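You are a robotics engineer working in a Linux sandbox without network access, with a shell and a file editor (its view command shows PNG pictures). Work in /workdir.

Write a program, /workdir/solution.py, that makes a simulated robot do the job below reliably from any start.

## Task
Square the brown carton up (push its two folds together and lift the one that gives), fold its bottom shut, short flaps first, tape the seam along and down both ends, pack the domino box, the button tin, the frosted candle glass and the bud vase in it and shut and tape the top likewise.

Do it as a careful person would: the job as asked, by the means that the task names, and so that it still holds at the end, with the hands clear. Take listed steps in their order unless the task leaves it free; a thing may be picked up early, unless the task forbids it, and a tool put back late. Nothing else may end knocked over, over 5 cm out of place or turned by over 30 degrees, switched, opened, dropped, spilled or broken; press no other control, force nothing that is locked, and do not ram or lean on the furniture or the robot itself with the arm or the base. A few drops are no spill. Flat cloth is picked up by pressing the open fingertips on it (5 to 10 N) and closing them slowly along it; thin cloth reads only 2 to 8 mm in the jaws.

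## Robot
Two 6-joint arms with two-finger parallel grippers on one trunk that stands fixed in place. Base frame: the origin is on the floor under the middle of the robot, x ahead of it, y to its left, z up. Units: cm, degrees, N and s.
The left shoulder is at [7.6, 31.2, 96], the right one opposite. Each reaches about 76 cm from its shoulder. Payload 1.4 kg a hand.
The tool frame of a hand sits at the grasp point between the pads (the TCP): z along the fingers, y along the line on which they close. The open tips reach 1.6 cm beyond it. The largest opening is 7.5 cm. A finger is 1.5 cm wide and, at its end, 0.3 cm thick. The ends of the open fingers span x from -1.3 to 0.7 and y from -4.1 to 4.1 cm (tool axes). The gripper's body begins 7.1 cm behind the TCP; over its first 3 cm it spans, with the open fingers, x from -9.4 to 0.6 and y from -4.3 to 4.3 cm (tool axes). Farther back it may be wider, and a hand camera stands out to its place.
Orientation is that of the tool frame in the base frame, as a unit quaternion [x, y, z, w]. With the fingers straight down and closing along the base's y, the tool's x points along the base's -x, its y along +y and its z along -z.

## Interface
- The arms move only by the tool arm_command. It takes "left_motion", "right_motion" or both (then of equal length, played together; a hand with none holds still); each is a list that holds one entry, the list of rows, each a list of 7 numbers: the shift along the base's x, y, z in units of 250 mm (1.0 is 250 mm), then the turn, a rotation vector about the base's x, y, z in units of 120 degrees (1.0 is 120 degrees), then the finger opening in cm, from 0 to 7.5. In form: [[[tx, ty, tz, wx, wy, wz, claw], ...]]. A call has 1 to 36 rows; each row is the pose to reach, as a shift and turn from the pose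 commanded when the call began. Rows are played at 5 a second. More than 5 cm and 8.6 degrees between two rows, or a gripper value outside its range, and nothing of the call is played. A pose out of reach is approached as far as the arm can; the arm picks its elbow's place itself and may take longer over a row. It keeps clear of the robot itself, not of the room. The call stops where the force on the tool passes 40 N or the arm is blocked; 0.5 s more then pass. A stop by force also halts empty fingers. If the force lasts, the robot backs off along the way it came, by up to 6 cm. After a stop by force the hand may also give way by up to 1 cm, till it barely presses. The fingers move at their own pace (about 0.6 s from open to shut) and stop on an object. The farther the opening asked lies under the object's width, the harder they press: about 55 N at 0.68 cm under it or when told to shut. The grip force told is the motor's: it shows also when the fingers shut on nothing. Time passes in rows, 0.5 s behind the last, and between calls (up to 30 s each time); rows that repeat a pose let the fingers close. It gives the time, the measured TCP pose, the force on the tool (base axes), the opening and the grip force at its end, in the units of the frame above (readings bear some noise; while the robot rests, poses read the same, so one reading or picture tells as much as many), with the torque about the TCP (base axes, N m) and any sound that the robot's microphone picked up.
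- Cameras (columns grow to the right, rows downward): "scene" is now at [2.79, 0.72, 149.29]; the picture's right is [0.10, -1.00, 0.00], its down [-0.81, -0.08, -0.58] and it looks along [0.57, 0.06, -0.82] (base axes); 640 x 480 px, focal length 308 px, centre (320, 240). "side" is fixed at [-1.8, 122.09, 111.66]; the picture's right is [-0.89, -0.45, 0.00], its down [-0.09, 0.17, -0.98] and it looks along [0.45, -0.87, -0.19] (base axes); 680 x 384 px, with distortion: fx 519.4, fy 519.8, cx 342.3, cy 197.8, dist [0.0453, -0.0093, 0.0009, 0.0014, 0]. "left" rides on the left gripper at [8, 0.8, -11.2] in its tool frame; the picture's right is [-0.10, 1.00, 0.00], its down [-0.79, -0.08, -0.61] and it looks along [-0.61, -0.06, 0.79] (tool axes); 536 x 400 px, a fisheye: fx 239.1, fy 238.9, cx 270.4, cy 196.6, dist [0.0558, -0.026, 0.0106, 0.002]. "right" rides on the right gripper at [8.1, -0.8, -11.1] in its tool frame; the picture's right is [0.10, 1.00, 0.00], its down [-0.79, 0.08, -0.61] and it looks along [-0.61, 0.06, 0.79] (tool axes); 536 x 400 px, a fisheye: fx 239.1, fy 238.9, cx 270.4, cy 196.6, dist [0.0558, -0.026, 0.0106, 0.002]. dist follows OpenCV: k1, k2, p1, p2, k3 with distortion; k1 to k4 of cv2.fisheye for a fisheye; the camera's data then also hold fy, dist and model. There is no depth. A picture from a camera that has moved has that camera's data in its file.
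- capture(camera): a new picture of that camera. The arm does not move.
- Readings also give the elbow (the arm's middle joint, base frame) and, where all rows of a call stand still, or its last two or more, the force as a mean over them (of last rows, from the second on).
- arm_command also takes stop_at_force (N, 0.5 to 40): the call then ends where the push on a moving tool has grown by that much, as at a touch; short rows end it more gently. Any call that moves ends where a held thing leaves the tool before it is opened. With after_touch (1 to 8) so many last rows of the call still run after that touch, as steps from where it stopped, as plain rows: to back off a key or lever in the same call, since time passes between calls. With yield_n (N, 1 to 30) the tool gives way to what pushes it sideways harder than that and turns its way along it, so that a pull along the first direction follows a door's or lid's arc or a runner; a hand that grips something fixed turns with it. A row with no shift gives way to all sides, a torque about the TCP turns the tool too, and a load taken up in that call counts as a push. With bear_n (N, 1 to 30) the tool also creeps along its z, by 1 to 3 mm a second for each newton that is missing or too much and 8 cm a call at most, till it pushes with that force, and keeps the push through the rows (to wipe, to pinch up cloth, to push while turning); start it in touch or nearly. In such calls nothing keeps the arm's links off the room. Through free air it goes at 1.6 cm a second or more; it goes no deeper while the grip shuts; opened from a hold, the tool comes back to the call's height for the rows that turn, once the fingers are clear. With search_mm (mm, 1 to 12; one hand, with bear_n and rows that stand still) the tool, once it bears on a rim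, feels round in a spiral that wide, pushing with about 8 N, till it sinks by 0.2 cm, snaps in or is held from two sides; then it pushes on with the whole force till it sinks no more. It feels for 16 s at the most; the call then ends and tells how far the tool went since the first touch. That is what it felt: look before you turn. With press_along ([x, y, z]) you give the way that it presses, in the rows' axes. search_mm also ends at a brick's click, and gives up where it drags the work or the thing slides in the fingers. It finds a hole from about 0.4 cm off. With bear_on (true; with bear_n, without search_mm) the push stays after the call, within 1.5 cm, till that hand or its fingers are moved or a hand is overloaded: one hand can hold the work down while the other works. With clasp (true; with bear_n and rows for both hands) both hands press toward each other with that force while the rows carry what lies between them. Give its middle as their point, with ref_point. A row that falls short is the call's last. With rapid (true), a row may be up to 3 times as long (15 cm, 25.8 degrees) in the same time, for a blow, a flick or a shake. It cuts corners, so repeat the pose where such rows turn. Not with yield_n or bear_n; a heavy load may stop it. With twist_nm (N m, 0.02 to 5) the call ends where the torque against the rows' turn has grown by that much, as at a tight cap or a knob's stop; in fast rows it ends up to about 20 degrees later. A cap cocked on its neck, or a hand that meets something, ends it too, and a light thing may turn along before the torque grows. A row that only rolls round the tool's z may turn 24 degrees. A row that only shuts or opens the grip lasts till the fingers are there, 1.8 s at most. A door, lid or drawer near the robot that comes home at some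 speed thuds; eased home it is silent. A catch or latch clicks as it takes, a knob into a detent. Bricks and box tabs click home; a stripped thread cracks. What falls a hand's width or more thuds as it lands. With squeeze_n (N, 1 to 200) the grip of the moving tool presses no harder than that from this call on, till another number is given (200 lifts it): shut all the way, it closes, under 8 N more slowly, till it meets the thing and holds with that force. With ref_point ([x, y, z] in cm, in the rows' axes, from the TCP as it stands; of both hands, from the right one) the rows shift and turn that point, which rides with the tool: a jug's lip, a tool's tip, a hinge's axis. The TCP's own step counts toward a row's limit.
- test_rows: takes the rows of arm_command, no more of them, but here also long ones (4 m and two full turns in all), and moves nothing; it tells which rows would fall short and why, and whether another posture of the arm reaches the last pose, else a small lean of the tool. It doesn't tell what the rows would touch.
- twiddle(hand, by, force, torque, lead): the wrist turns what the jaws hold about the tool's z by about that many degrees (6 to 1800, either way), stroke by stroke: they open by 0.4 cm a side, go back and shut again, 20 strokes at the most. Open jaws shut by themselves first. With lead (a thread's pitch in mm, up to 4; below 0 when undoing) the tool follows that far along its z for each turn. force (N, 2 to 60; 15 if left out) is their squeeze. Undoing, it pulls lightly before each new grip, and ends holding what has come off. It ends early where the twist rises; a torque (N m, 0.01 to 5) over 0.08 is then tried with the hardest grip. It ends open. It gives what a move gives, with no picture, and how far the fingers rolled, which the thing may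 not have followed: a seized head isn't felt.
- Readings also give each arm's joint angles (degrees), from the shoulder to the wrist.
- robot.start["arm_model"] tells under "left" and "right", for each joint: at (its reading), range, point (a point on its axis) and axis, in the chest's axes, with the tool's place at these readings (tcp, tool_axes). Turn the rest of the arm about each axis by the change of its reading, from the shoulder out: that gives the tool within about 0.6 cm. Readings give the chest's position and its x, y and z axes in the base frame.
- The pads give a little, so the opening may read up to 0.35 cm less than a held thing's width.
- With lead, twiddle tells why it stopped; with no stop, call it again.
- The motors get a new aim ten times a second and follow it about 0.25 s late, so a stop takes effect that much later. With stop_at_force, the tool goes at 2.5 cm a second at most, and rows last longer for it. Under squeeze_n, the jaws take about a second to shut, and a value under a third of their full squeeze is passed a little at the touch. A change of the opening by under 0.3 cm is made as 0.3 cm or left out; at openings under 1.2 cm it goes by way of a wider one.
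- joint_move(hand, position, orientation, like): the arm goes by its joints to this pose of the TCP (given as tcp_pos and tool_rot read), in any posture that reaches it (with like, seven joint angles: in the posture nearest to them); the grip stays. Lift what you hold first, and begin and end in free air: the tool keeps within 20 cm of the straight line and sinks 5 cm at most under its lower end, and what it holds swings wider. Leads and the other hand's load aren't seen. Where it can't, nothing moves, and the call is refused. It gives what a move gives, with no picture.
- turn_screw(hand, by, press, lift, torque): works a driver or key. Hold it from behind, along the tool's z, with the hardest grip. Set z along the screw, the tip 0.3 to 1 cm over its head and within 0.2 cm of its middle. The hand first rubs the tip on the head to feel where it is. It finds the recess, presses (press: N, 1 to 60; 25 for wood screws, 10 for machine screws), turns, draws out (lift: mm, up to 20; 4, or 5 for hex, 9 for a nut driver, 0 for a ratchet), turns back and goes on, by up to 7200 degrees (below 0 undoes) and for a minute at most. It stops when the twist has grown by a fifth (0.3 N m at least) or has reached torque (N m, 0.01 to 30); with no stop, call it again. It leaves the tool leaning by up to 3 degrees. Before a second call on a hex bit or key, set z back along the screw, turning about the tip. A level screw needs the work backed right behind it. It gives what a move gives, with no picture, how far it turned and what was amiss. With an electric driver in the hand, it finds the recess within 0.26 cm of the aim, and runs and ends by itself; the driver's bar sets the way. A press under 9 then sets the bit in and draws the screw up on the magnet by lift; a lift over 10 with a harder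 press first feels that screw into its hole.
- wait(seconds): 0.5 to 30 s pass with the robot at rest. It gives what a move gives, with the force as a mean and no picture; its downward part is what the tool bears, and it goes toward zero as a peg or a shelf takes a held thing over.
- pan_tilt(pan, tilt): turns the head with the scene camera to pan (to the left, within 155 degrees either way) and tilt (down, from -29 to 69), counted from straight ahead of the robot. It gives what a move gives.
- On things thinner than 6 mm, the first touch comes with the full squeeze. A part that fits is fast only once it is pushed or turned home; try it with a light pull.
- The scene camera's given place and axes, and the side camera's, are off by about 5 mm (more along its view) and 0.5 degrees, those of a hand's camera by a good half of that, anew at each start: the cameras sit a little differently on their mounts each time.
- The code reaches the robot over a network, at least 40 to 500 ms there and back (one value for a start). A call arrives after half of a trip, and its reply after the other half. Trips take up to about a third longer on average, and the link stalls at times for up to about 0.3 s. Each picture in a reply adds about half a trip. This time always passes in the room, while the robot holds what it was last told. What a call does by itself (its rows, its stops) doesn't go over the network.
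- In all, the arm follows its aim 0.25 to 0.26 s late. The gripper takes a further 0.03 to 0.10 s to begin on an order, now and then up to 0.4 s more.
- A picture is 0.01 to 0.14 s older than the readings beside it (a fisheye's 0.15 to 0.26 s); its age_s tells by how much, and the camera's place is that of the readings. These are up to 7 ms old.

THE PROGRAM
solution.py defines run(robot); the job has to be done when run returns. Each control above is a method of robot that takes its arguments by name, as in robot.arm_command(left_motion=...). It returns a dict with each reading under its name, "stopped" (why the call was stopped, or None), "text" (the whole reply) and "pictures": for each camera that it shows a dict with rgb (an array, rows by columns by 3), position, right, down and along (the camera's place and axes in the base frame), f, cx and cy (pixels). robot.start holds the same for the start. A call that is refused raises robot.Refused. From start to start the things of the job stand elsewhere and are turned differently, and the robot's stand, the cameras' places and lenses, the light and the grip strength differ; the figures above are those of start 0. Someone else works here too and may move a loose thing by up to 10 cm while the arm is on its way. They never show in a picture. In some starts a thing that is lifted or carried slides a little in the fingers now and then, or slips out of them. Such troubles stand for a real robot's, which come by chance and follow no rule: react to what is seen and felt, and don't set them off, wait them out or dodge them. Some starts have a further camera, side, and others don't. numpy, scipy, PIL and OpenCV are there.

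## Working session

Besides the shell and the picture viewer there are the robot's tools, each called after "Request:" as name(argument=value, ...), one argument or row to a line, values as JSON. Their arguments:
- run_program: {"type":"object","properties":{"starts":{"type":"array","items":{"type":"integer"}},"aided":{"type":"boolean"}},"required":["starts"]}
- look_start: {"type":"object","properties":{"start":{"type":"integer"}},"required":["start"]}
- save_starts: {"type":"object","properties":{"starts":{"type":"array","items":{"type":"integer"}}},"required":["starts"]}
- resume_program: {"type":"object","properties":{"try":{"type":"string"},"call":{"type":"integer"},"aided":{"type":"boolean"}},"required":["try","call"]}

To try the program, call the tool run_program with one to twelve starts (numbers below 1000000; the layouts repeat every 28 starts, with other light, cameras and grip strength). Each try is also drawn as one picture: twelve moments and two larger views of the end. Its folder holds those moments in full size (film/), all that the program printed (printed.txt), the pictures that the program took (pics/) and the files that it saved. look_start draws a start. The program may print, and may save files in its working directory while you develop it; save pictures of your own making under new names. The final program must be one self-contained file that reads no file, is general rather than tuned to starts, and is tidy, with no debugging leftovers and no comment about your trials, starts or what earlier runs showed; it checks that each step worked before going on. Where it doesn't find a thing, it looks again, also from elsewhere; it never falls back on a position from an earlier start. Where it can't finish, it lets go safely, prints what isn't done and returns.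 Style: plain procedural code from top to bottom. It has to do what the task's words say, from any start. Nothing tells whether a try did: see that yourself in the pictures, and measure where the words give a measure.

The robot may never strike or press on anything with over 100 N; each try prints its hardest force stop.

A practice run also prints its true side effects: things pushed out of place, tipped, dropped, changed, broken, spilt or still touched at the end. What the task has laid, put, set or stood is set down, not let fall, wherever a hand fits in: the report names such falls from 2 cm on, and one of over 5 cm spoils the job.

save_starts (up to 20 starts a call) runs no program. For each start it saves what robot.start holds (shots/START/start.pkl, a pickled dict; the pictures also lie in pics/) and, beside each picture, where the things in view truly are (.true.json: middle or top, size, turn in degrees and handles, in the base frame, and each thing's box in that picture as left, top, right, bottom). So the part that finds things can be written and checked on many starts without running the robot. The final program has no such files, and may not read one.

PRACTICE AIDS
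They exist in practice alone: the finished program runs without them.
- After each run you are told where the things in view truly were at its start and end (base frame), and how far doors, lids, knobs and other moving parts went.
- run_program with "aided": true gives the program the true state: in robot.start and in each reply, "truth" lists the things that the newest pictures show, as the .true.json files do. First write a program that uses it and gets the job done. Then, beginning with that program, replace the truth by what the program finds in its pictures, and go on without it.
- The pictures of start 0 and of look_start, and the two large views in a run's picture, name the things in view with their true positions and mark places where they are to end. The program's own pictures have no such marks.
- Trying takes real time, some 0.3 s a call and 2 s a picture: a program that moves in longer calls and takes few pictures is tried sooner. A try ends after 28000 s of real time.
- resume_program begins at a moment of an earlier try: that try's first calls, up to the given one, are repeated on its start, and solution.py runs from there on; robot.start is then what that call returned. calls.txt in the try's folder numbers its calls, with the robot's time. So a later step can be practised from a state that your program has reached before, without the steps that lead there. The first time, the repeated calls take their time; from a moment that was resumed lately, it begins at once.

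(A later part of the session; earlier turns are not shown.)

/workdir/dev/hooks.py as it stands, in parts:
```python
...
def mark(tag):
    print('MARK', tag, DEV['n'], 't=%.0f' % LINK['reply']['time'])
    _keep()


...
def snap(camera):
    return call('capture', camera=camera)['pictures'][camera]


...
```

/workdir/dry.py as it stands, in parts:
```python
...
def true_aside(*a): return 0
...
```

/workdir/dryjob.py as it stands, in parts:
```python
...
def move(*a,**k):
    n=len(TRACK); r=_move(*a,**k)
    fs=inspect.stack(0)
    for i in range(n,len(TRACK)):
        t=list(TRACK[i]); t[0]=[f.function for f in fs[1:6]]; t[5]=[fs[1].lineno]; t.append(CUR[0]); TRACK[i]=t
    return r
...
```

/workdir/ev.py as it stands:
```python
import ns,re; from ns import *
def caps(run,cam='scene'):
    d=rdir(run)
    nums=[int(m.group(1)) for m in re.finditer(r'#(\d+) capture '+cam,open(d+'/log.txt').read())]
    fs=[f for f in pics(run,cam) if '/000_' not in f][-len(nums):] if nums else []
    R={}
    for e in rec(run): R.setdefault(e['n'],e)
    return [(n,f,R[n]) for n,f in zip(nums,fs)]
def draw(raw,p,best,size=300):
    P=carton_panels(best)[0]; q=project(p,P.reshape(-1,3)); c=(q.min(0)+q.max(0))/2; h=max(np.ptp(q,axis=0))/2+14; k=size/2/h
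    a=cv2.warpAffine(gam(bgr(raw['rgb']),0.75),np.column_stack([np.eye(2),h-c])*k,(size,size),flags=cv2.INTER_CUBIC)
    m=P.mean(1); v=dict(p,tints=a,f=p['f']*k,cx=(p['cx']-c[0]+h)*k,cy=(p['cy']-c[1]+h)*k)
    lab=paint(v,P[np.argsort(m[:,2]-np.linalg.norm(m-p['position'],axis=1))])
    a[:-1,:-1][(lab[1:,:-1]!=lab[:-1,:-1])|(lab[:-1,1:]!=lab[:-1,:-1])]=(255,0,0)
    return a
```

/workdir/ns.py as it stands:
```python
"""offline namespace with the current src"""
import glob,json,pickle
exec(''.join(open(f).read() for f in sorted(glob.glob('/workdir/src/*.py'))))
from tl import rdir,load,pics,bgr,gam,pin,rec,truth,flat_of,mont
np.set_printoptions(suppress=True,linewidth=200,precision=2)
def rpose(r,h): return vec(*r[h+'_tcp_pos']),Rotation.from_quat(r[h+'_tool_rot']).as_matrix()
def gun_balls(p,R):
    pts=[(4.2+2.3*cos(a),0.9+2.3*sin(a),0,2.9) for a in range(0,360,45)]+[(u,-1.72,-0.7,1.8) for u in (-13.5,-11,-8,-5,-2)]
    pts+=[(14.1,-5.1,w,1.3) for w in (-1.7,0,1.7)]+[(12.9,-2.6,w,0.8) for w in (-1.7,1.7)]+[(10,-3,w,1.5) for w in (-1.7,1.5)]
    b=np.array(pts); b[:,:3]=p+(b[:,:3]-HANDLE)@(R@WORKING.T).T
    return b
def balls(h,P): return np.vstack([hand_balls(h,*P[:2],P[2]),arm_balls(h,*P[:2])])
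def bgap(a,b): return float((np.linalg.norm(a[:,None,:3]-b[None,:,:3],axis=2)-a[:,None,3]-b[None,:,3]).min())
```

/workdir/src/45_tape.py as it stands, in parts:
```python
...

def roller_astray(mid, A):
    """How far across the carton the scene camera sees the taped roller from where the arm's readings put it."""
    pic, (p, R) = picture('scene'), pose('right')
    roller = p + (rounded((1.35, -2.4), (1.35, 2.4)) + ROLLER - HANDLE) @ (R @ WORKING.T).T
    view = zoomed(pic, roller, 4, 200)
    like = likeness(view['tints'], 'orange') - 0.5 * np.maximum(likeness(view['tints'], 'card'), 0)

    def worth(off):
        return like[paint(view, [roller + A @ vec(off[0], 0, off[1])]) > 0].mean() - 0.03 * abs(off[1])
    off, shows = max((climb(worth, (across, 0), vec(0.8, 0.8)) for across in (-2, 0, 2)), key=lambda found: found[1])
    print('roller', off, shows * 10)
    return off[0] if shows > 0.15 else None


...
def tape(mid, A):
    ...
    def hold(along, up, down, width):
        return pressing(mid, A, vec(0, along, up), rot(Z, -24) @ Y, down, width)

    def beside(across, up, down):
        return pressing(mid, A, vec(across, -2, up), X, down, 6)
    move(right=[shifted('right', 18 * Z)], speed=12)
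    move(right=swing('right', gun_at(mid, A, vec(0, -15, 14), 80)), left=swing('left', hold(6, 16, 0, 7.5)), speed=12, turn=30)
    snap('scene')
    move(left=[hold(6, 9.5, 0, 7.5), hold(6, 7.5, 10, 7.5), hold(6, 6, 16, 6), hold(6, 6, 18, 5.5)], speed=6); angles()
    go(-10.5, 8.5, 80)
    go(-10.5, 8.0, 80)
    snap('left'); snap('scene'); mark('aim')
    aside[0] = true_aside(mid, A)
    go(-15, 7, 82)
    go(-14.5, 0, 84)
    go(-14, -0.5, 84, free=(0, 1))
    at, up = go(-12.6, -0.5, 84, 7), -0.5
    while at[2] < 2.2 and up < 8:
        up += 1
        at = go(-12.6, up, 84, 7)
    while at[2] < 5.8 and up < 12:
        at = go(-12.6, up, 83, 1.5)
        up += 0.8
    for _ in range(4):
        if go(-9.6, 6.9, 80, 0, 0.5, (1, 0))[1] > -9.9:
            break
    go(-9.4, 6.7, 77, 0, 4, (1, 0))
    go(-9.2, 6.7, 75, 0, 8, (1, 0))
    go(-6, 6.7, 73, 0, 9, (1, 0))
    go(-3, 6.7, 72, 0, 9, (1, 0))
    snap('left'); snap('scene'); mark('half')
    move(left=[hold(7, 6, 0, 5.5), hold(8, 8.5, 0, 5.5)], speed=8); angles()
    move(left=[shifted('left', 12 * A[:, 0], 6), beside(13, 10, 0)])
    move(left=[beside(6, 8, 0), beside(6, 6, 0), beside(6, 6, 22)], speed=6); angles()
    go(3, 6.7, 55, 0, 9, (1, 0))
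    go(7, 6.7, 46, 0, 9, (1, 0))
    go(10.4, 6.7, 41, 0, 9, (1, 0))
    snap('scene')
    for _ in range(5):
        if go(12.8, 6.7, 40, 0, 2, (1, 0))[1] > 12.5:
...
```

```bash
cd /workdir && cat src/50_things.py src/60_job.py
```

```text
# ---------------------------------------------------------------- the things to pack

# For each: the hand that packs it; its grip for that (height, way beyond its middle, lean); its place in the carton.
THINGS = {
    'domino box': dict(hand='left', height=2.6, beyond=4.3, lean=25, width=5.0, weight=1.8, place=(3.5, 0.5)),
    'button tin': dict(hand='left', height=2.6, beyond=3.0, lean=25, width=5.2, weight=1.0, place=(-3.4, -0.8)),
    'bud vase': dict(hand='right', height=6.8, beyond=0.0, lean=48, width=2.7, weight=1.0, place=(3.0, 9.1)),
    'frosted candle glass': dict(hand='right', height=4.6, beyond=0.0, lean=45, width=5.4, weight=1.0, place=(-3.0, 7.6)),
}
CARRY = 101.0
TRIED = {}      # where each thing lay when a hand last went for it


def footprint(name):
    """Balls that cover a thing's foot."""
    (middle, axes, half) = block_of(name)
    return np.array([(*(middle + f * (half[0] - half[1] + 0.6) * axes[:, 0])[:2], TABLE, half[1]) for f in (-1, 0, 1)])


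def grasp_pose(name, place, hold):
    """The hand's pose for a hold (way round, lean, way beyond the middle, skew, slant) of a thing at a place."""
    (middle, turn), (way, lean, beyond, skew, slant) = place, hold
    along = rot(Z, turn + way) @ X
    p = vec(*middle[:2], TABLE + THINGS[name]['height'] + abs(slant) / 35) + beyond * along
    return p, rot(along, slant) @ leaning(rot(Z, skew) @ along, lean)


def around(name, later=False):
    """The blocks that stand around a thing: now, or later when its turn to be packed has come."""
    gone = ['carton'] + list(THINGS)[:list(THINGS).index(name)] if later else []
    blocks = [block_of(other) for other in WORLD if other not in gone + [name]]
    return blocks + [(vec(*PLACES['packing'], TABLE), np.eye(3), vec(9, 12.5, 18))] * later


def ease(hand, p, R, blocks, width=7.5):
    """How much room, in cm, a pose leaves to the joints' ends and to everything around."""
    joints = min(room(hand, p, R), room(hand, p + 5 * Z, R) + 4) / 4
    if joints < 0.5:
        return joints - 5
    fist = hand_balls(hand, p, R, width)
    balls = np.vstack([fist, arm_balls(hand, p, R)])
    gaps = [gap_to_block(balls, *block) for block in blocks]
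    return min(2.5, joints, *gaps, (balls[:, 2] - balls[:, 3]).min() - TABLE + 1, gap_to_trunk(fist))


def best_holds(hand, name, place, holds, blocks):
    """The holds that will do, with their worth, the best first."""
    rated = [(ease(hand, *grasp_pose(name, place, hold), blocks), hold) for hold in holds]
    return sorted(((gap - abs(hold[1] - 35) / 100 - abs(hold[2]) / 20 - abs(hold[3]) / 15 - abs(hold[4]) / 8, hold)
                   for gap, hold in rated if gap > 1), reverse=True)


def packing_holds(name, later=False):
    thing = THINGS[name]
    turns = itertools.product(range(-90, 91, 10), [0]) if is_round(name) else itertools.product((0, 180), (0, -12, 12))
    holds = [(way, thing['lean'], thing['beyond'], skew, 0) for way, skew in turns]
    return best_holds(thing['hand'], name, WORLD[name], holds, around(name, later))


def any_holds(hand, name, place, blocks):
    end = SIZE[name][0] / 2 - 2
    if is_round(name):
        holds = itertools.product(range(-90, 91, 15), (20, 35, 45, 52, 60), [0], [0], [0])
    else:
        holds = itertools.product((0, 180), (0, 15, 30, 42, 52), (0, -end, end), (0, -12, 12, -22, 22), (0, -14, 14))
    return best_holds(hand, name, place, holds, blocks)


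def free_spots(name, zones):
    """Spots on the table that are clear of the zones and of all else, with their distance from the nearest."""
    blocks = zones + around(name)
    spots = []
    for x, y in itertools.product(np.arange(28, 70, 3.0), np.arange(-56, 57, 3.0)):
        ball = vec(x, y, TABLE + 0.5, SIZE[name][0] / 2)[None]
        gap = min(*(gap_to_block(ball, *block) for block in blocks), inside_table(ball[0]) - ball[0, 3] - 2)
        if gap > 2 and min(np.hypot(x - 6, y - 30), np.hypot(x - 6, y + 30)) < 63:
            spots.append((min(gap, 6), vec(x, y)))
    return spots


def plan_shift(name, zones, handy_only):
    """A hand, a hold and a new place for a thing; if may be, one where it can be taken for packing."""
    thing, plans = THINGS[name], []
    spots, now, later = free_spots(name, zones), around(name), around(name, True)
    for hand in SIDE:
        holds = any_holds(hand, name, WORLD[name], now)
        for (worth, hold), (gap, spot) in itertools.product(holds[:1] + holds[1:9:3], spots):
            outward = bearing(spot - vec(6, 30 * SIDE[thing['hand']]))
            for swivel in (0, -25, 25):
                place = (spot, outward + swivel - hold[0])
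                there = ease(hand, *grasp_pose(name, place, (*hold[:3], 0, 0)), now)
                if there > 1.2:
                    handy = ease(thing['hand'], *grasp_pose(name, place, (hold[0], thing['lean'], thing['beyond'], 0, 0)), later)
                    far = np.linalg.norm(spot - WORLD[name][0][:2])
                    use = min(handy, 2) if handy > 1.5 else -np.linalg.norm(spot - vec(6, 30 * SIDE[thing['hand']])) / 3
                    if handy > 1.5 or not handy_only:
                        plans.append((worth + there + use + gap / 3 - far / 40 - abs(swivel) / 100, hand, hold, place))
    return max(plans, key=lambda plan: plan[0])[1:] if plans else None


def hover(hand, p, R, width):
    """A pose at carrying height over p, drawn in toward the shoulder as far as the arm's reach asks."""
    p = vec(*p[:2], CARRY)
    inward = unit(vec(6, 30 * SIDE[hand], CARRY) - p)
    for _ in range(20):
        if joints_for(hand, p, R)[0][2] > 40:
            break
        p = p + inward
    return p, reachable(hand, p, R), width


def rise(hand, width):
    """Lifts the hand straight up, and on to carrying height."""
    p, R, _ = AIM[hand]
    move(**{hand: (p + 3 * Z, R, width)}, speed=8)
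    move(**{hand: [(p + 9 * Z, reachable(hand, p + 9 * Z, R), width), hover(hand, p, R, width)]}, speed=15)


def seen_aside(hand, name):
    """How far the hand's camera sees a thing to the side of its place; None if it is not there."""
    pic = picture(hand)
    claim(pic, placed(shape_of('leaflet'), *WORLD['leaflet'][0], WORLD['leaflet'][1]))
    shows, (middle, turn) = fit_thing(pic, name, WORLD[name], reach=5)
    across = unit(pose(hand)[1][:2, 1])
    off = middle - WORLD[name][0][:2]
    print('hand sees', name, shows * 10, off, turn - WORLD[name][1])
    if shows > 0.25 and abs(off @ across) < 2 and np.linalg.norm(off) < 3.5 and abs(turn - WORLD[name][1]) < 15:
        return vec(*across, 0) * (off @ across)
    return None


def take(hand, name, hold, sure):
    """Takes hold of a thing and lifts it. Gives its width in the fingers, or None where it was not to be had."""
    thing = THINGS[name]
    p, R = grasp_pose(name, WORLD[name], hold)
    over = SIZE[name][2] - thing['height'] + 3
    move(**{hand: swing(hand, hover(hand, p, R, 7.5)) + [(p + (over + 2) * Z, R, 7.5), (p + over * Z, R, 7.5)]})
    aside = seen_aside(hand, name)
    if aside is not None or sure:
        p = p if aside is None else p + 0.6 * aside
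        move(**{hand: [(p + (over - 1) * Z, R, 7.5), (p, R, 7.5)]}, speed=6)
        width = grip(hand, 0, 30)
        print('width', width); tell(name)
        if abs(width + 0.15 - thing['width']) < 0.7:
            LOAD[hand] = (thing['weight'], R.T @ (vec(*WORLD[name][0][:2], p[2]) - p))
            rise(hand, 0)
            return width
        grip(hand, 7.5)
    rise(hand, 7.5)
    rest(hand)
    return None


def set_down(hand, name, place, hold):
    p, R = grasp_pose(name, place, (*hold[:3], 0, 0))
    move(**{hand: swing(hand, hover(hand, p, R, 0)) + [(p + 9 * Z, reachable(hand, p + 9 * Z, R), 0), (p + 3 * Z, R, 0)]}, speed=15)
    LOAD[hand] = EMPTY
    move(**{hand: (p - 0.2 * Z, R, 0)}, speed=4)
    grip(hand, 7.5)
    rise(hand, 7.5)
    WORLD[name] = (place[0], 0 if is_round(name) else place[1])


def shift(name, zones, handy_only=False):
    """Puts a thing where it is out of the zones and handy. Tells whether there was a way to take hold of it."""
    plan = plan_shift(name, zones, handy_only)
    print('plan', name, plan)
    if plan:
        hand, hold, place = plan
        if take(hand, name, hold, is_still(name)):
            set_down(hand, name, place, hold)
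            rest(hand)
    return bool(plan)


def is_still(name):
    """Tells whether a thing lies where it lay when a hand last went for it."""
    before, TRIED[name] = TRIED.get(name), WORLD[name][0][:2]
    return before is not None and np.linalg.norm(before - TRIED[name]) < 1


def plan_draw(name):
    """A hand, its axes and a way along which a flat thing can be drawn to where it can be gripped."""
    (middle, turn), blocks, plans = WORLD[name], around(name), []
    top = vec(*middle[:2], TABLE + SIZE[name][2])
    for heading in range(75, 286, 15):
        for far in range(2, 25, 2):
            way = far * rot(Z, heading) @ X
            if min(gap_to_block(footprint(name) + vec(*way, 0), *block) for block in blocks) < 0.9:
                break
            holds = [any_holds(hand, name, (top + way, turn), blocks)[:1] for hand in SIDE] if far % 4 == 0 else []
            plans += [(worth - far / 8, way) for found in holds for worth, _ in found]
    for _, way in sorted(plans, key=lambda plan: -plan[0]):
        poses = []
        for hand, lean, roll in itertools.product(SIDE, (35, 45, 55), (-90, 0, 90)):
            R = leaning(unit(top - vec(6, 30 * SIDE[hand], top[2])), lean) @ rot(Z, roll)
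            poses.append((min(ease(hand, top + f * way - 1.5 * R[:, 2], R, blocks, 0) for f in (0, 0.5, 1)) - lean / 200, hand, R))
        gap, hand, R = max(poses, key=lambda one: one[0])
        if gap > 1:
            return hand, R, way
    return None


def draw_nearer(name):
    """Presses on a flat thing that cannot be gripped where it lies, and slides it over the table."""
    plan = None if is_round(name) else plan_draw(name)
    print('draw', name, plan)
    if plan:
        hand, R, way = plan
        top = vec(*WORLD[name][0][:2], TABLE + SIZE[name][2])

        def on(f, up, down=0.0):
            return tips_at(hand, top + f * way + up * Z, R, 0, down * (0.4 * unit(way) * (f > 0) - Z))
        move(**{hand: swing(hand, hover(hand, *on(0, 0))) + [on(0, 7), on(0, 2)]})
        move(**{hand: on(0, 0, 4)}, speed=3)
        move(**{hand: [on(0.1, 0, 4), on(1, 0, 4)]}, speed=5)
        move(**{hand: on(1, 1)}, speed=8)
        rise(hand, 0)
        rest(hand)
        WORLD[name] = (top + way, WORLD[name][1])
    return bool(plan)


def free_up(name, zones):
    """For a thing that no hand can grip: moves off its nearest neighbour, or else slides it to a better place."""
    middle = WORLD[name][0][:2]
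    if any(any_holds(hand, name, WORLD[name], around(name)) for hand in SIDE):
        return False
    near = (vec(*middle, TABLE) - 3 * X, np.eye(3), vec(14, 14, 5))
    apart = sorted((np.linalg.norm(WORLD[other][0][:2] - middle), other) for other in THINGS if other in WORLD and other != name)
    return any(shift(other, zones + [near]) for far, other in apart if far < 13) or draw_nearer(name)


def prepare(name, zones):
    """While the carton is still flat: puts a thing where it can be taken for packing, as far as that can be done."""
    for _ in range(4):
        if packing_holds(name, later=True) or not (shift(name, zones, handy_only=True) or free_up(name, zones)):
            return
        look_for(name)


def put_in(name, mid, A, width):
    thing = THINGS[name]
    hand, (across, along) = thing['hand'], thing['place']
    ahead = -SIDE[hand] * A[:, 1]
    slant = rot(A[:, 1], -np.sign(across) * 12)
    R = slant @ leaning(ahead, thing['lean'])
    p = vec(*mid[:2], TABLE + 0.75 + thing['height'] + 0.4) + A @ vec(across - np.sign(across) * 0.3, along, 0) + thing['beyond'] * ahead
    entry = p + ahead * (6.2 - (p - mid) @ ahead) - 0.5 * across * A[:, 0]
    top = vec(*entry[:2], TABLE + 19.5 + thing['height'])
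    move(**{hand: swing(hand, (top + 2 * Z, R, 0)) + [(top, R, 0)]}, speed=15)
    snap(hand); snap('scene'); angles(); tell(name)
    move(**{hand: [(vec(*entry[:2], TABLE + 13 + thing['height']), R, 0), (entry + 6 * Z, R, 0), (p + 4 * Z, R, 0)]}, speed=8)
    angles(); tell(name)
    LOAD[hand] = EMPTY
    move(**{hand: (p - 0.5 * Z, R, 0)}, speed=4)
    angles(); tell(name)
    grip(hand, width + 0.9)
    snap(hand); angles(); tell(name)
    move(**{hand: [(p + 3.5 * slant[:, 2], R, width + 0.9), (entry + 7 * Z, R, width + 0.9), (top, R, width + 0.9)]}, speed=8)
    del WORLD[name]
    PACKED.append(name)
    snap('scene'); angles(); tell(name)


def pack(name):
    hand = THINGS[name]['hand']
    for _ in range(7):
        mid, A = see_carton()
        look_for(name)
        holds = packing_holds(name)
        print('pack hold', holds[:1])
        if not holds:
            if not (shift(name, []) or free_up(name, [])):
                break
            continue
        width = take(hand, name, holds[0][1], is_still(name))
        if width:
            put_in(name, mid, A, width)
            rest(hand)
            return
    raise Trouble('no way to take hold of the ' + name)


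# ---------------------------------------------------------------- the job

def choose_places():
    """Places for the work on the carton: within both arms' reach, on the table, and clear of the shakers."""
    (ahead, beside), flat, nearest = WORLD['tall shaker'][0][:2], CARTON['mid'], EDGES['near']
    folding = vec(max(42.0, nearest + 9.5), min(-3.5, beside - 21))
    PLACES.update(flat=vec(np.clip(flat[0], max(43.5, nearest + 11.5), np.clip(nearest + 28, 45, 48)),
                           np.clip(flat[1], beside - 37, beside - 35), TABLE), folding=folding, packing=vec(max(43.0, folding[0]), folding[1]))
    for end, least, across in (('bottom', 46.0, min(0.0, beside - np.interp(ahead, (33, 39), (30.5, 20)))), ('top', nearest + 13, min(2.0, beside - 20))):
        PLACES[end] = (vec(max(least, 6 + np.sqrt(49 ** 2 - (across + 30) ** 2)), across), 76 + across)


def work_zones():
    """Blocks on the table that the carton and the hands are going to sweep."""
    start, turn, goal = vec(*CARTON['mid'][:2], TABLE), CARTON['turn'], PLACES['flat']
    zones = [(start + f * (goal - start), rot(Z, (1 - f) * turn), vec(12.6, 18.7, 5)) for f in np.arange(1, 7) / 6]
    return zones + [(goal + 3.5 * X, np.eye(3), vec(8, 29, 5)), (vec(45.5, PLACES['folding'][1] + 1, TABLE), np.eye(3), vec(13, 17.5, 5))]


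def park_gun():
    """Lays the tape gun aside, turned so that it can be taken in the working grip."""
    butt = gun_grasp(WORLD['tape gun'], BUTT, DOWN)[0] + vec(1, -13, 0)
    turn = bearing(butt - vec(6, -30, 0)) + 78
    lift_gun(BUTT, DOWN)
    lay_gun((butt - rot(Z, turn) @ BUTT, turn), BUTT, DOWN)
    rest('right')


def make_room():
    zones = work_zones()
    for _ in range(7):
        look()
        in_the_way = [name for name in THINGS if min(gap_to_block(footprint(name), *zone) for zone in zones) < 1]
        if not in_the_way:
            return
        if not any(shift(name, zones) for name in in_the_way) and not free_up(in_the_way[0], zones):
            break
    raise Trouble('there is no room for the carton')


def place_flat():
    goal = PLACES['flat']
    for _ in range(6):
        mid, _ = see_carton()
        off, turn = goal[:2] - mid[:2], wrap(CARTON['turn'])
        if -2.5 < off[0] < 1.5 and abs(off[1]) < 1.5 and abs(turn) < 6:
            return
        part = min(1.0, 38 / max(abs(turn), 1))
        to = vec(*(mid[:2] + part * off), TABLE)
        drag(vec(*mid[:2], TABLE), to, -part * turn)
        rest('left', 'right')
        CARTON.update(mid=to, turn=turn * (1 - part))
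    raise Trouble('the flat carton would not slide into place')


def open_carton():
    for widths in ((0.4, 1.3), (0.4, 1.05), (0.4, 1.55), (0.0, 1.3), (0.7, 1.3), (0.4, 1.3)):
        place_flat()
        mid, A = CARTON['mid'], rot(Z, CARTON['turn'])
        square_up(vec(*mid[:2], TABLE), A, widths)
        rest('left', 'right')
        pic = picture('scene')
        fits = [fit_carton(pic, vec(*(mid + aside * A[:, 1])[:2], CARTON['turn'], shear, 0, 0, 0, 0), vec(2, 2, 6, step, 0, 0, 0, 0))
                for aside, shear, step in ((1.5, -FLAT, 0), (3.5, -50, 6))]
        print('flat or open', *[(round(float(a), 2), b[:4]) for a, b in fits]); angles()
        keep_carton(max(fits, key=lambda fit: fit[0])[1])
        if CARTON['shear'] > -65:
            return
        CARTON.update(shear=-FLAT)
    raise Trouble('the carton would not open')


def shut_bottom():
    """Stands the carton bottom up and folds its flaps, the short ones first."""
    mid, A = see_carton()
    across = 7.67 * rot(Z, CARTON['shear']) @ X
    root, mid = mid + A @ (LYING @ across - 5.1 * X), vec(*PLACES['folding'], TABLE + 12.6)
    stand_up(root, A, mid + across + 5.1 * Z)
    bend_walls(mid, CARTON['shear']); mark('bent')
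    fold_first(mid)
    grip('right', 4)
    move(right=[shifted('right', vec(0, -5, 6))], speed=12)
    rest('left', 'right')
    mid, A = see_carton(stance=STANDING, mid=mid, turn=0.0, shear=0.0, flaps=[0, 0, 60, 0])
    fold('right', mid, A, -Y, 30)
    crease_down(mid, A, True)
    rest('left', 'right')
    CARTON.update(shear=-2.0, flaps=[0, 0, 87, 87])
    fold_long_flaps(('right', 'left'))


def shut_top():
    mid, A = see_carton()
    fold('left', mid, A, Y)
    fold('right', mid, A, -Y, 30)
    crease_down(mid, A, False)
    rest('left', 'right')
    catch_short(*see_carton(flaps=[0, 0, 55, 86]))
    rest('left', 'right')
    CARTON.update(flaps=[28, 0, 86, 86])
    fold_long_flaps(('left', 'right'))


def fold_long_flaps(hands):
    mid, A = see_carton()
    to, turn = PLACES['top' if CARTON['shut'] else 'bottom']
    turn_carton(mid, A, vec(*to, mid[2]), rot(Z, turn))
    rest('left')
    CARTON.update(mid=to, turn=turn)
    for hand in hands:
        fold(hand, *see_carton(), SIDE[hand] * X)
        rest('left', 'right')
        CARTON['flaps'][hand == 'right'] = 49


def tape_up():
    mid, A = see_carton()
    look()
    lift_gun(HANDLE, WORKING)
    tape(mid, A)
    move(right=swing('right', hover('right', *gun_grasp(WORLD['tape gun'], HANDLE, WORKING), 0)), speed=15, turn=35)
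    lay_gun(WORLD['tape gun'], HANDLE, WORKING)
    rest('left', 'right')
    CARTON.update(flaps=[90, 90, 90, 90])


def turn_over():
    mid, A = see_carton()
    to = PLACES['folding'] + vec(2, 2.5)
    tip_over(mid, A, to)
    rest('left', 'right')
    mid, A = see_carton(stance=ON_END, shut=True, mid=to + vec(0, 0), turn=CARTON['turn'] - 90, flaps=[0, 0, 0, 0])
    set_upright(mid + 11.17 * Z - 4.7 * A[:, 0], A, PLACES['packing'])
    rest('right')
    see_carton(stance=STANDING, mid=PLACES['packing'], turn=0.0)


def run(robot):
    dev_begin(robot)
    rest('left', 'right')
    call('pan_tilt', pan=0, tilt=55)
    look_for('carton', 'tape gun', 'tall shaker')
    choose_places(); print(PLACES)
    calibrate()
    look_for('carton', 'tape gun', *THINGS)
    home = WORLD['tape gun']
    park_gun(); mark('parked')
    make_room(); mark('room')
    place_flat()
    for name in THINGS:
        prepare(name, work_zones())
    mark('handy')
    open_carton(); mark('open')
    shut_bottom(); mark('bottom')
    tape_up(); mark('taped')
    turn_over(); mark('upright')
    for name in THINGS:
        pack(name); mark(name)
    shut_top(); mark('top')
    tape_up(); mark('taped')
    look()
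    lift_gun(BUTT, DOWN)
    lay_gun(home, BUTT, DOWN)
    rest('right')
    see_carton(); mark('done')
```

```bash
cd /workdir && cat dev/hooks.py dev/main.py dev/sq.py build.py dryjob.py
```

```text
# ================================================================ development hooks (not in the final program)
import json, pickle, traceback
np.set_printoptions(suppress=True, linewidth=250, precision=1)
DEV = {'n': 0, 'truth': {}, 'fresh': {}}
_log = open('log.txt', 'w')
_print = print


def print(*a):
    _log.write(' '.join(('%.1f' % x) if isinstance(x, (float, np.floating)) else str(x) for x in a) + '\n')
    _log.flush()


def _note(r):
    if r.get('truth') is not None:
        DEV['fresh'] = {t['name']: t for t in r['truth']}
        DEV['truth'].update(DEV['fresh'])


_STATE = ('AIM', 'SENT', 'HEADING', 'LAG', 'WORLD', 'LOAD', 'EDGES', 'CARTON', 'PLACES', 'PACKED', 'GREEN', 'OFFSET', 'SIZE', 'TRIED', 'HOME')
_call = call


def _keep():
    with open('rec.pkl', 'ab') as f:
        pickle.dump({'n': DEV['n'], 'aim': AIM, 'r': {k: v for k, v in LINK['reply'].items() if k != 'pictures'}, 'truth': DEV['truth'], 'fresh': list(DEV['fresh']),
                     'state': {k: globals()[k] for k in _STATE if k in globals()}}, f)


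def call(name, **kw):
    r = _call(name, **kw)
    DEV['n'] += 1
    _note(r)
    if name == 'arm_command':
        s = '#%d t=%.0f' % (DEV['n'], r['time'])
        for h in SIDE:
            if h + '_motion' in kw:
                p, R = pose(h)
                s += ' | %s %s e%s r%s F%s g%.2f' % (h[0].upper(), p, p - AIM[h][0], rotvec(R @ AIM[h][1].T).round(0), felt(h).round(0), opening(h))
        extra = [l[:150] for l in r['text'].split('\n') if not l.startswith(('left_', 'right_', 'time', 'chest', 'head', 'left joints', 'right joints', 'stop'))]
        print(s, (r['stopped'] or '')[:90], extra or '')
    else:
        print('#%d %s %s' % (DEV['n'], name, kw.get('camera', '')))
        _keep()
    return r


_move = move


def move(*a, **kw):
    try:
        return _move(*a, **kw)
    finally:
        _keep()


def mark(tag):
    print('MARK', tag, DEV['n'], 't=%.0f' % LINK['reply']['time'])
    _keep()


def angles(tag=''):
    T = DEV['fresh']
    if not T:
        return
    f = lambda n: '%.0f' % T['brown carton ' + n]['now'] if 'brown carton ' + n in T else '-'
    w = [('%.1f' % (T[n]['now'] if 'back' not in n else 180 - T[n]['now'])) for n in T if 'wall' in n][:1]
    b = true_box() if 'brown carton' in T and 'brown carton back wall' in T else None
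    if not w:
        return
    print('   ', tag, 'wall', *w, 'bot', *[f(s + ' bottom flap') for s in ('front', 'back', 'left', 'right')], *(['top'] + [f(s + ' top flap') for s in ('front', 'back', 'left', 'right')] if CARTON.get('shut') else []),
          *([b[0], b[1]] if b else []))


def true_box(near=0):
    T = DEV['truth']
    if 'brown carton back wall' not in T or 'brown carton' not in T:
        return None
    a, b = vec(*T['brown carton']['centre']), vec(*T['brown carton back wall']['centre'])
    return (a + b) / 2, near + wrap(bearing(b - a) - near, 180)


def tell(*names):
    for n, t in sorted(DEV['truth'].items()):
        if any(k in n + '$' for k in names):
            print('   ', n, *[('%s=%s' % (k[0], t[k])) for k in ('centre', 'yaw', 'tilt', 'now') if k in t])


def snap(camera):
    return call('capture', camera=camera)['pictures'][camera]


def dev_begin(robot):
    begin(robot)
    _note(robot.start)
    if RESUME:
        import base64
        e = pickle.loads(base64.b64decode(RESUME))
        DEV['n'] = e['n']
        DEV['truth'] = {**e['truth'], **DEV['truth']}
        if 'state' in e:
            for k, v in e['state'].items():
                if k in ('PACKED', 'OFFSET'):
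                    globals()[k][:] = v
                elif k in globals():
                    globals()[k].update(v)
        else:
            for h in SIDE:
                AIM[h] = tuple(e['aim'][h]); SENT[h] = AIM[h][:2]


def wall(n):
    return vec(*DEV['truth']['brown carton' + n]['centre'])


def body():
    T = DEV['truth']
    if not all('brown carton' + n in T for n in ('', ' back wall', ' left wall', ' right wall')):
        return
    m = (wall('') + wall(' back wall')) / 2
    y = unit(wall(' back wall') - wall(''))
    fresh = [n for n in ('left', 'right') if 'brown carton %s wall' % n in DEV['fresh']]
    x = unit(m - wall(' left wall')) if 'right' not in fresh else unit(wall(' right wall') - m)
    print('    body', m, 'long', x.round(2).tolist(), 'across', y.round(2).tolist())


def roll_log(step, at, trim, words):
    print('ROLL', np.round(step, 1), '->', at, 'trim', trim, [t[7:] for t in words.split('\n') if 'heard' in t] or '')


def true_gun():
    t = DEV['truth']['red tape gun']
    return vec(*t['centre']), t['yaw']


def true_aside(mid, A):
    """How far the roller has to go across to be truly over the seam (from the gun's true centre and tilt)."""
    if not DEV['truth']:
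        return 0.0
    t = DEV['truth']['red tape gun']
    p, R = pose('right')
    centre = p - R @ WORKING.T @ HANDLE
    m = true_box(bearing(A[:, 0]))[0]
    off = (vec(*t['centre']) - centre) @ A[:, 0]
    lean = 90 - t['tilt']
    print('    gun', t, 'centre off', off, 'box off', (m - mid) @ A[:, 0], 'read w', (A.T @ R @ WORKING.T[:, 2]).round(3).tolist())
    return 0.0


_look = look


def look():
    shown = _look()
    T, out = DEV['fresh'], []
    for n in list(THINGS) + ['tall shaker', 'short shaker', 'tape gun']:
        t = T.get(n) or T.get('red ' + n)
        if n not in PACKED:
            e = '?' if not t or n not in WORLD else '%s%s' % ((WORLD[n][0][:2] - vec(*t['centre'][:2])).round(1).tolist(), '' if is_round(n) else ' %.0f' % wrap(WORLD[n][1] - t['yaw'], 360 if 'gun' in n else 180))
            out.append('%s%s %s' % (n.split()[0 if 'shaker' in n else -1], '' if n in shown else ' UNSEEN', e))
    print('    look', '; '.join(out))
    return shown


_see_carton = see_carton
_fit_carton = fit_carton


def fit_carton(*a, **k):
    r = _fit_carton(*a, **k)
    DEV['shows'] = max(DEV.get('shows', 0), r[0])
    return r


def see_carton(**k):
    DEV['shows'] = 0
    try:
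        return _see_carton(**k)
    finally:
        b = carton_error()
        print('    see %.2f' % DEV['shows'], vec(*CARTON['mid']), 'turn', CARTON['turn'], 'shear', CARTON['shear'], 'flaps', np.round(CARTON['flaps']).tolist(),
              *(['ERR', *b] if b else []))
        if b:
            angles()


def carton_error():
    P = np.array([t['centre'] for n, t in DEV['fresh'].items() if 'carton' in n and 'inside' not in n])
    if len(P) < 3:
        return None
    M = carton_panels(carton_numbers())[0].mean(1)
    Q = M[np.linalg.norm(P[:, None] - M, axis=2).argmin(1)]
    p, q = (P - P.mean(0))[:, :2], (Q - Q.mean(0))[:, :2]
    return (Q - P).mean(0), np.degrees(np.arctan2((p[:, 0] * q[:, 1] - p[:, 1] * q[:, 0]).sum(), (p * q).sum())), 'max', np.linalg.norm(Q - P, axis=1).max()


def guarded(job):
    def run(robot):
        try:
            job(robot)
        except Exception:
            print(traceback.format_exc())
            _print(traceback.format_exc().split('\n')[-2][-150:])
        finally:
            print('END', DEV['n'], 't=%.0f' % LINK['reply']['time'])
    return run


run = guarded(run)


def run(robot):
    dev_begin(robot)
    rest('left', 'right')
    call('pan_tilt', pan=0, tilt=55)
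    look_for('carton', 'tape gun', 'tall shaker')
    choose_places()
    calibrate()
    look_for('carton', 'tape gun', *THINGS)
    park_gun(); make_room(); mark('room')
    open_carton(); mark('open')
    shut_bottom(); mark('bottom')
    see_carton()


run = guarded(run)
"""build.py main.py [run call]: solution.py = src + hooks + dev overrides + main; build.py final: src alone."""
import sys, glob, pickle, base64, os
src = ''.join(open(f).read() for f in sorted(glob.glob('/workdir/src/*.py')))
if sys.argv[1] != 'final':
    res = None
    if len(sys.argv) > 2:
        d = '/workdir/runs/' + sys.argv[2]
        d = d if os.path.isdir(d) else sorted(glob.glob(d + '*'))[0]
        f = open(d + '/rec.pkl', 'rb'); hit = None
        while True:
            try: e = pickle.load(f)
            except EOFError: break
            if e['n'] == int(sys.argv[3]): hit = e
        assert hit, 'no such call'
        res = base64.b64encode(pickle.dumps({k: hit[k] for k in ('n', 'aim', 'truth', 'state') if k in hit})).decode()
    src += open('/workdir/dev/hooks.py').read() + '\nRESUME = %r\n' % res + ''.join(open(f).read() for f in os.environ.get('EXTRA', '').split()) + open(sys.argv[1]).read()
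open('/workdir/solution.py', 'w').write(src)
compile(src, 'solution.py', 'exec')
exec(open('/workdir/dry.py').read())
import time
OUT=[]
def dev_begin(r): pass
def call(*a,**k): pass
def look(): pass
def look_for(*a): pass
def calibrate(): pass
def seen_aside(*a): return 0*Z
def grip(hand,w,f=30):
    AIM[hand]=(*AIM[hand][:2],w); return THINGS[CUR[0]]['width'] if CUR[0] and not w else w
import pickle; LEAF=pickle.load(open('/workdir/leaf.pkl','rb'))
def see_carton(fresh=True,**k):
    CARTON.update(k); st=CARTON['stance']
    z=TABLE+(0.4 if abs(CARTON['shear'])>80 else 7.6 if st is LYING else 11.35 if st is ON_END else 5.2 if CARTON['shut'] else 12.6)
    CARTON['mid']=vec(*CARTON['mid'][:2],z)
    WORLD['carton']=(CARTON['mid'],CARTON['turn']); SIZE['carton']=(25.2,37.4,1.0) if abs(CARTON['shear'])>80 else (15.7,22.7,17.8)
    return CARTON['mid'],rot(Z,CARTON['turn'])
def picture(c): return None
def fit_carton(pic,start,steps): return (start[3]>-80)*1.0,start
def tips(h): return AIM[h][0]
CUR=[None]
def wrapf(n):
    f=globals()[n]
    def g(*a,**k):
        OUT.append(n[:2]+':'+[x for x in a if isinstance(x,str) and x in THINGS][0][:4] if n in('set_down','draw_nearer') else 'drag')
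        return f(*a,**k)
    globals()[n]=g
for n in ('set_down','draw_nearer','drag'): wrapf(n)
_take=take
def take(hand,name,hold,sure):
    CUR[0]=name; OUT.append('~'*(hold[4]!=0)); return _take(hand,name,hold,sure)
_move=move
def move(*a,**k):
    n=len(TRACK); r=_move(*a,**k)
    fs=inspect.stack(0)
    for i in range(n,len(TRACK)):
        t=list(TRACK[i]); t[0]=[f.function for f in fs[1:6]]; t[5]=[fs[1].lineno]; t.append(CUR[0]); TRACK[i]=t
    return r
def audit():
    o={}
    def put(k,v,t):
        k=(k,[f for f in t[0] if f not in('go','squeeze','grip','rise')][0])
        if v<o.get(k,(99,))[0]: o[k]=(v,t[5][0])
    for t in TRACK[::1]:
        tag,A,dev,W,held,line,cur=t
        B={h:allballs(h,A[h]) for h in SIDE}
        gunwork=any(f in tag for f in('lift_gun','lay_gun','tape')) or held
        if held and 'tape' in tag: B['right']=np.vstack([B['right'],gun_balls(*A['right'][:2])])
        b=np.vstack(list(B.values())); low=b[b[:,2]-b[:,3]<96]
        if dev>17 and 'put_in' not in tag or dev>20: put('dev',-dev,t)
        if min(room(h,*A[h][:2]) for h in SIDE)<1: put('room',min(room(h,*A[h][:2]) for h in SIDE),t)
        if len(low):
          for n,(m,yw) in W.items():
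            if n==cur and any(f in tag for f in('take','set_down','put_in')) or 'draw_nearer' in tag and n in('button tin','domino box'): continue
            if n=='carton' and not any(f in tag for f in('pack',)) or n=='carton' and 'put_in' in tag: continue
            if n=='tape gun':
                if not gunwork: put(n,bgap(low,gun_lying((m,yw))),t)
            elif n=='leaflet': put(n,gap_to_block(low,*block_of(n)),t)
            else: put(n,gap_to_block(low,vec(*m[:2],TABLE+SIZE[n][2]/2),rot(Z,yw),vec(*SIZE[n])/2),t)
        if np.linalg.norm(A['left'][0]-A['right'][0])<45: put('arms',bgap(B['left'],B['right'])+1.2,t)
        put('trunk',min(gap_to_trunk(hand_balls(h,*A[h])) for h in SIDE)+1.9,t)
    return ['%s/%s@%d %.1f'%(k[0][:9],k[1],l,v) for k,(v,l) in o.items() if v<1.5]
def setup(s):
    T=truth(s); c,yaw=flat_of(s)
    sh=T.get('tall shaker',{}).get('centre') or list(vec(*T['short shaker']['centre'])+(4,-14,0))
    d,e=round((sh[0]-31.5)/5)*5,round((sh[1]-26)/5)*5
    table(d,e); reset(); OUT.clear()
    WORLD['leaflet']=LEAF[s]; PACKED.clear()
    for n in THINGS: WORLD[n]=(vec(*T[n]['centre']),0 if is_round(n) else T[n]['yaw'])
    A=rot(Z,yaw+90)
    CARTON.clear(); CARTON.update(mid=c-7.5*A[:,1],turn=yaw+90,shear=-FLAT,stance=LYING,shut=False,flaps=[0,0,0,0]); see_carton()
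    return d,e
if __name__=='__main__':
  for s in map(int,sys.argv[1:]):
    de=setup(s); t=time.time()
    try: run(None); r='ok'
    except Trouble as x: r=str(x)
    _print(s,de,r,'%.0fs'%(time.time()-t),*OUT,'|',', '.join(audit()),flush=True)
```

```bash
cd /workdir && python - <<'EOF'
import re
p='src/45_tape.py'
s=open(p).read()
s=s.replace("""    snap('scene')
    move(left=[hold(6, 9.5""","""    move(left=[hold(6, 9.5""")
s=s.replace("""    snap('left'); snap('scene'); mark('aim')
    aside[0] = true_aside(mid, A)
""","""    aside[0] = -roller_astray(mid, A, 0.0); true_aside(mid, A); mark('aim')
""")
s=s.replace("""    snap('left'); snap('scene'); mark('half')
""","""    aside[0] = -roller_astray(mid, A, -aside[0]); true_aside(mid, A); mark('half')
""")
s=s.replace("def roller_astray(mid, A):","def roller_astray(mid, A, before):")
s=s.replace("mean() - 0.03 * abs(off[1])","mean() - 0.03 * (abs(off[0] - before) + abs(off[1]))")
s=s.replace("return off[0] if shows > 0.15 else None","return off[0] if shows > 0.15 else before")
open(p,'w').write(s)
EOF
python build.py dev/main.py && ./py dryjob.py 2 7 && cat ev.py ns.py | head -120
```

```text
Traceback (most recent call last):
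  File "/workdir/dryjob.py", line 77, in <module>
    try: run(None); r='ok'
         ~~~^^^^^^
  File "<string>", line 1478, in run
  File "<string>", line 1443, in tape_up
  File "<string>", line 996, in tape
  File "<string>", line 959, in roller_astray
  File "<string>", line 401, in zoomed
  File "<string>", line 354, in project
TypeError: 'NoneType' object is not subscriptable
```

```bash
cd /workdir && sed -i 's/^def tips(h)/def roller_astray(*a): return 0.0\ndef tips(h)/' dryjob.py && ./py dryjob.py 2 7 && cat ev.py ns.py | head -120
```

```text
2 (15, 0) ok 3s drag  se:domi  se:butt  se:fros     | 
7 (15, -10) no way to take hold of the button tin 21s  se:domi  se:fros drag dr:butt  se:bud    se:butt  se:butt  se:butt  se:butt  se:butt  se:butt  se:butt | dev/tape@991 -18.0, carton/take@1176 -0.6
import ns,re; from ns import *
def caps(run,cam='scene'):
    d=rdir(run)
    nums=[int(m.group(1)) for m in re.finditer(r'#(\d+) capture '+cam,open(d+'/log.txt').read())]
    fs=[f for f in pics(run,cam) if '/000_' not in f][-len(nums):] if nums else []
    R={}
    for e in rec(run): R.setdefault(e['n'],e)
    return [(n,f,R[n]) for n,f in zip(nums,fs)]
def draw(raw,p,best,size=300):
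    P=carton_panels(best)[0]; q=project(p,P.reshape(-1,3)); c=(q.min(0)+q.max(0))/2; h=max(np.ptp(q,axis=0))/2+14; k=size/2/h
    a=cv2.warpAffine(gam(bgr(raw['rgb']),0.75),np.column_stack([np.eye(2),h-c])*k,(size,size),flags=cv2.INTER_CUBIC)
    m=P.mean(1); v=dict(p,tints=a,f=p['f']*k,cx=(p['cx']-c[0]+h)*k,cy=(p['cy']-c[1]+h)*k)
    lab=paint(v,P[np.argsort(m[:,2]-np.linalg.norm(m-p['position'],axis=1))])
    a[:-1,:-1][(lab[1:,:-1]!=lab[:-1,:-1])|(lab[:-1,1:]!=lab[:-1,:-1])]=(255,0,0)
    return a
"""offline namespace with the current src"""
import glob,json,pickle
exec(''.join(open(f).read() for f in sorted(glob.glob('/workdir/src/*.py'))))
from tl import rdir,load,pics,bgr,gam,pin,rec,truth,flat_of,mont
np.set_printoptions(suppress=True,linewidth=200,precision=2)
def rpose(r,h): return vec(*r[h+'_tcp_pos']),Rotation.from_quat(r[h+'_tool_rot']).as_matrix()
def gun_balls(p,R):
    pts=[(4.2+2.3*cos(a),0.9+2.3*sin(a),0,2.9) for a in range(0,360,45)]+[(u,-1.72,-0.7,1.8) for u in (-13.5,-11,-8,-5,-2)]
    pts+=[(14.1,-5.1,w,1.3) for w in (-1.7,0,1.7)]+[(12.9,-2.6,w,0.8) for w in (-1.7,1.7)]+[(10,-3,w,1.5) for w in (-1.7,1.5)]
    b=np.array(pts); b[:,:3]=p+(b[:,:3]-HANDLE)@(R@WORKING.T).T
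    return b
def balls(h,P): return np.vstack([hand_balls(h,*P[:2],P[2]),arm_balls(h,*P[:2])])
def bgap(a,b): return float((np.linalg.norm(a[:,None,:3]-b[None,:,:3],axis=2)-a[:,None,3]-b[None,:,3]).min())
```

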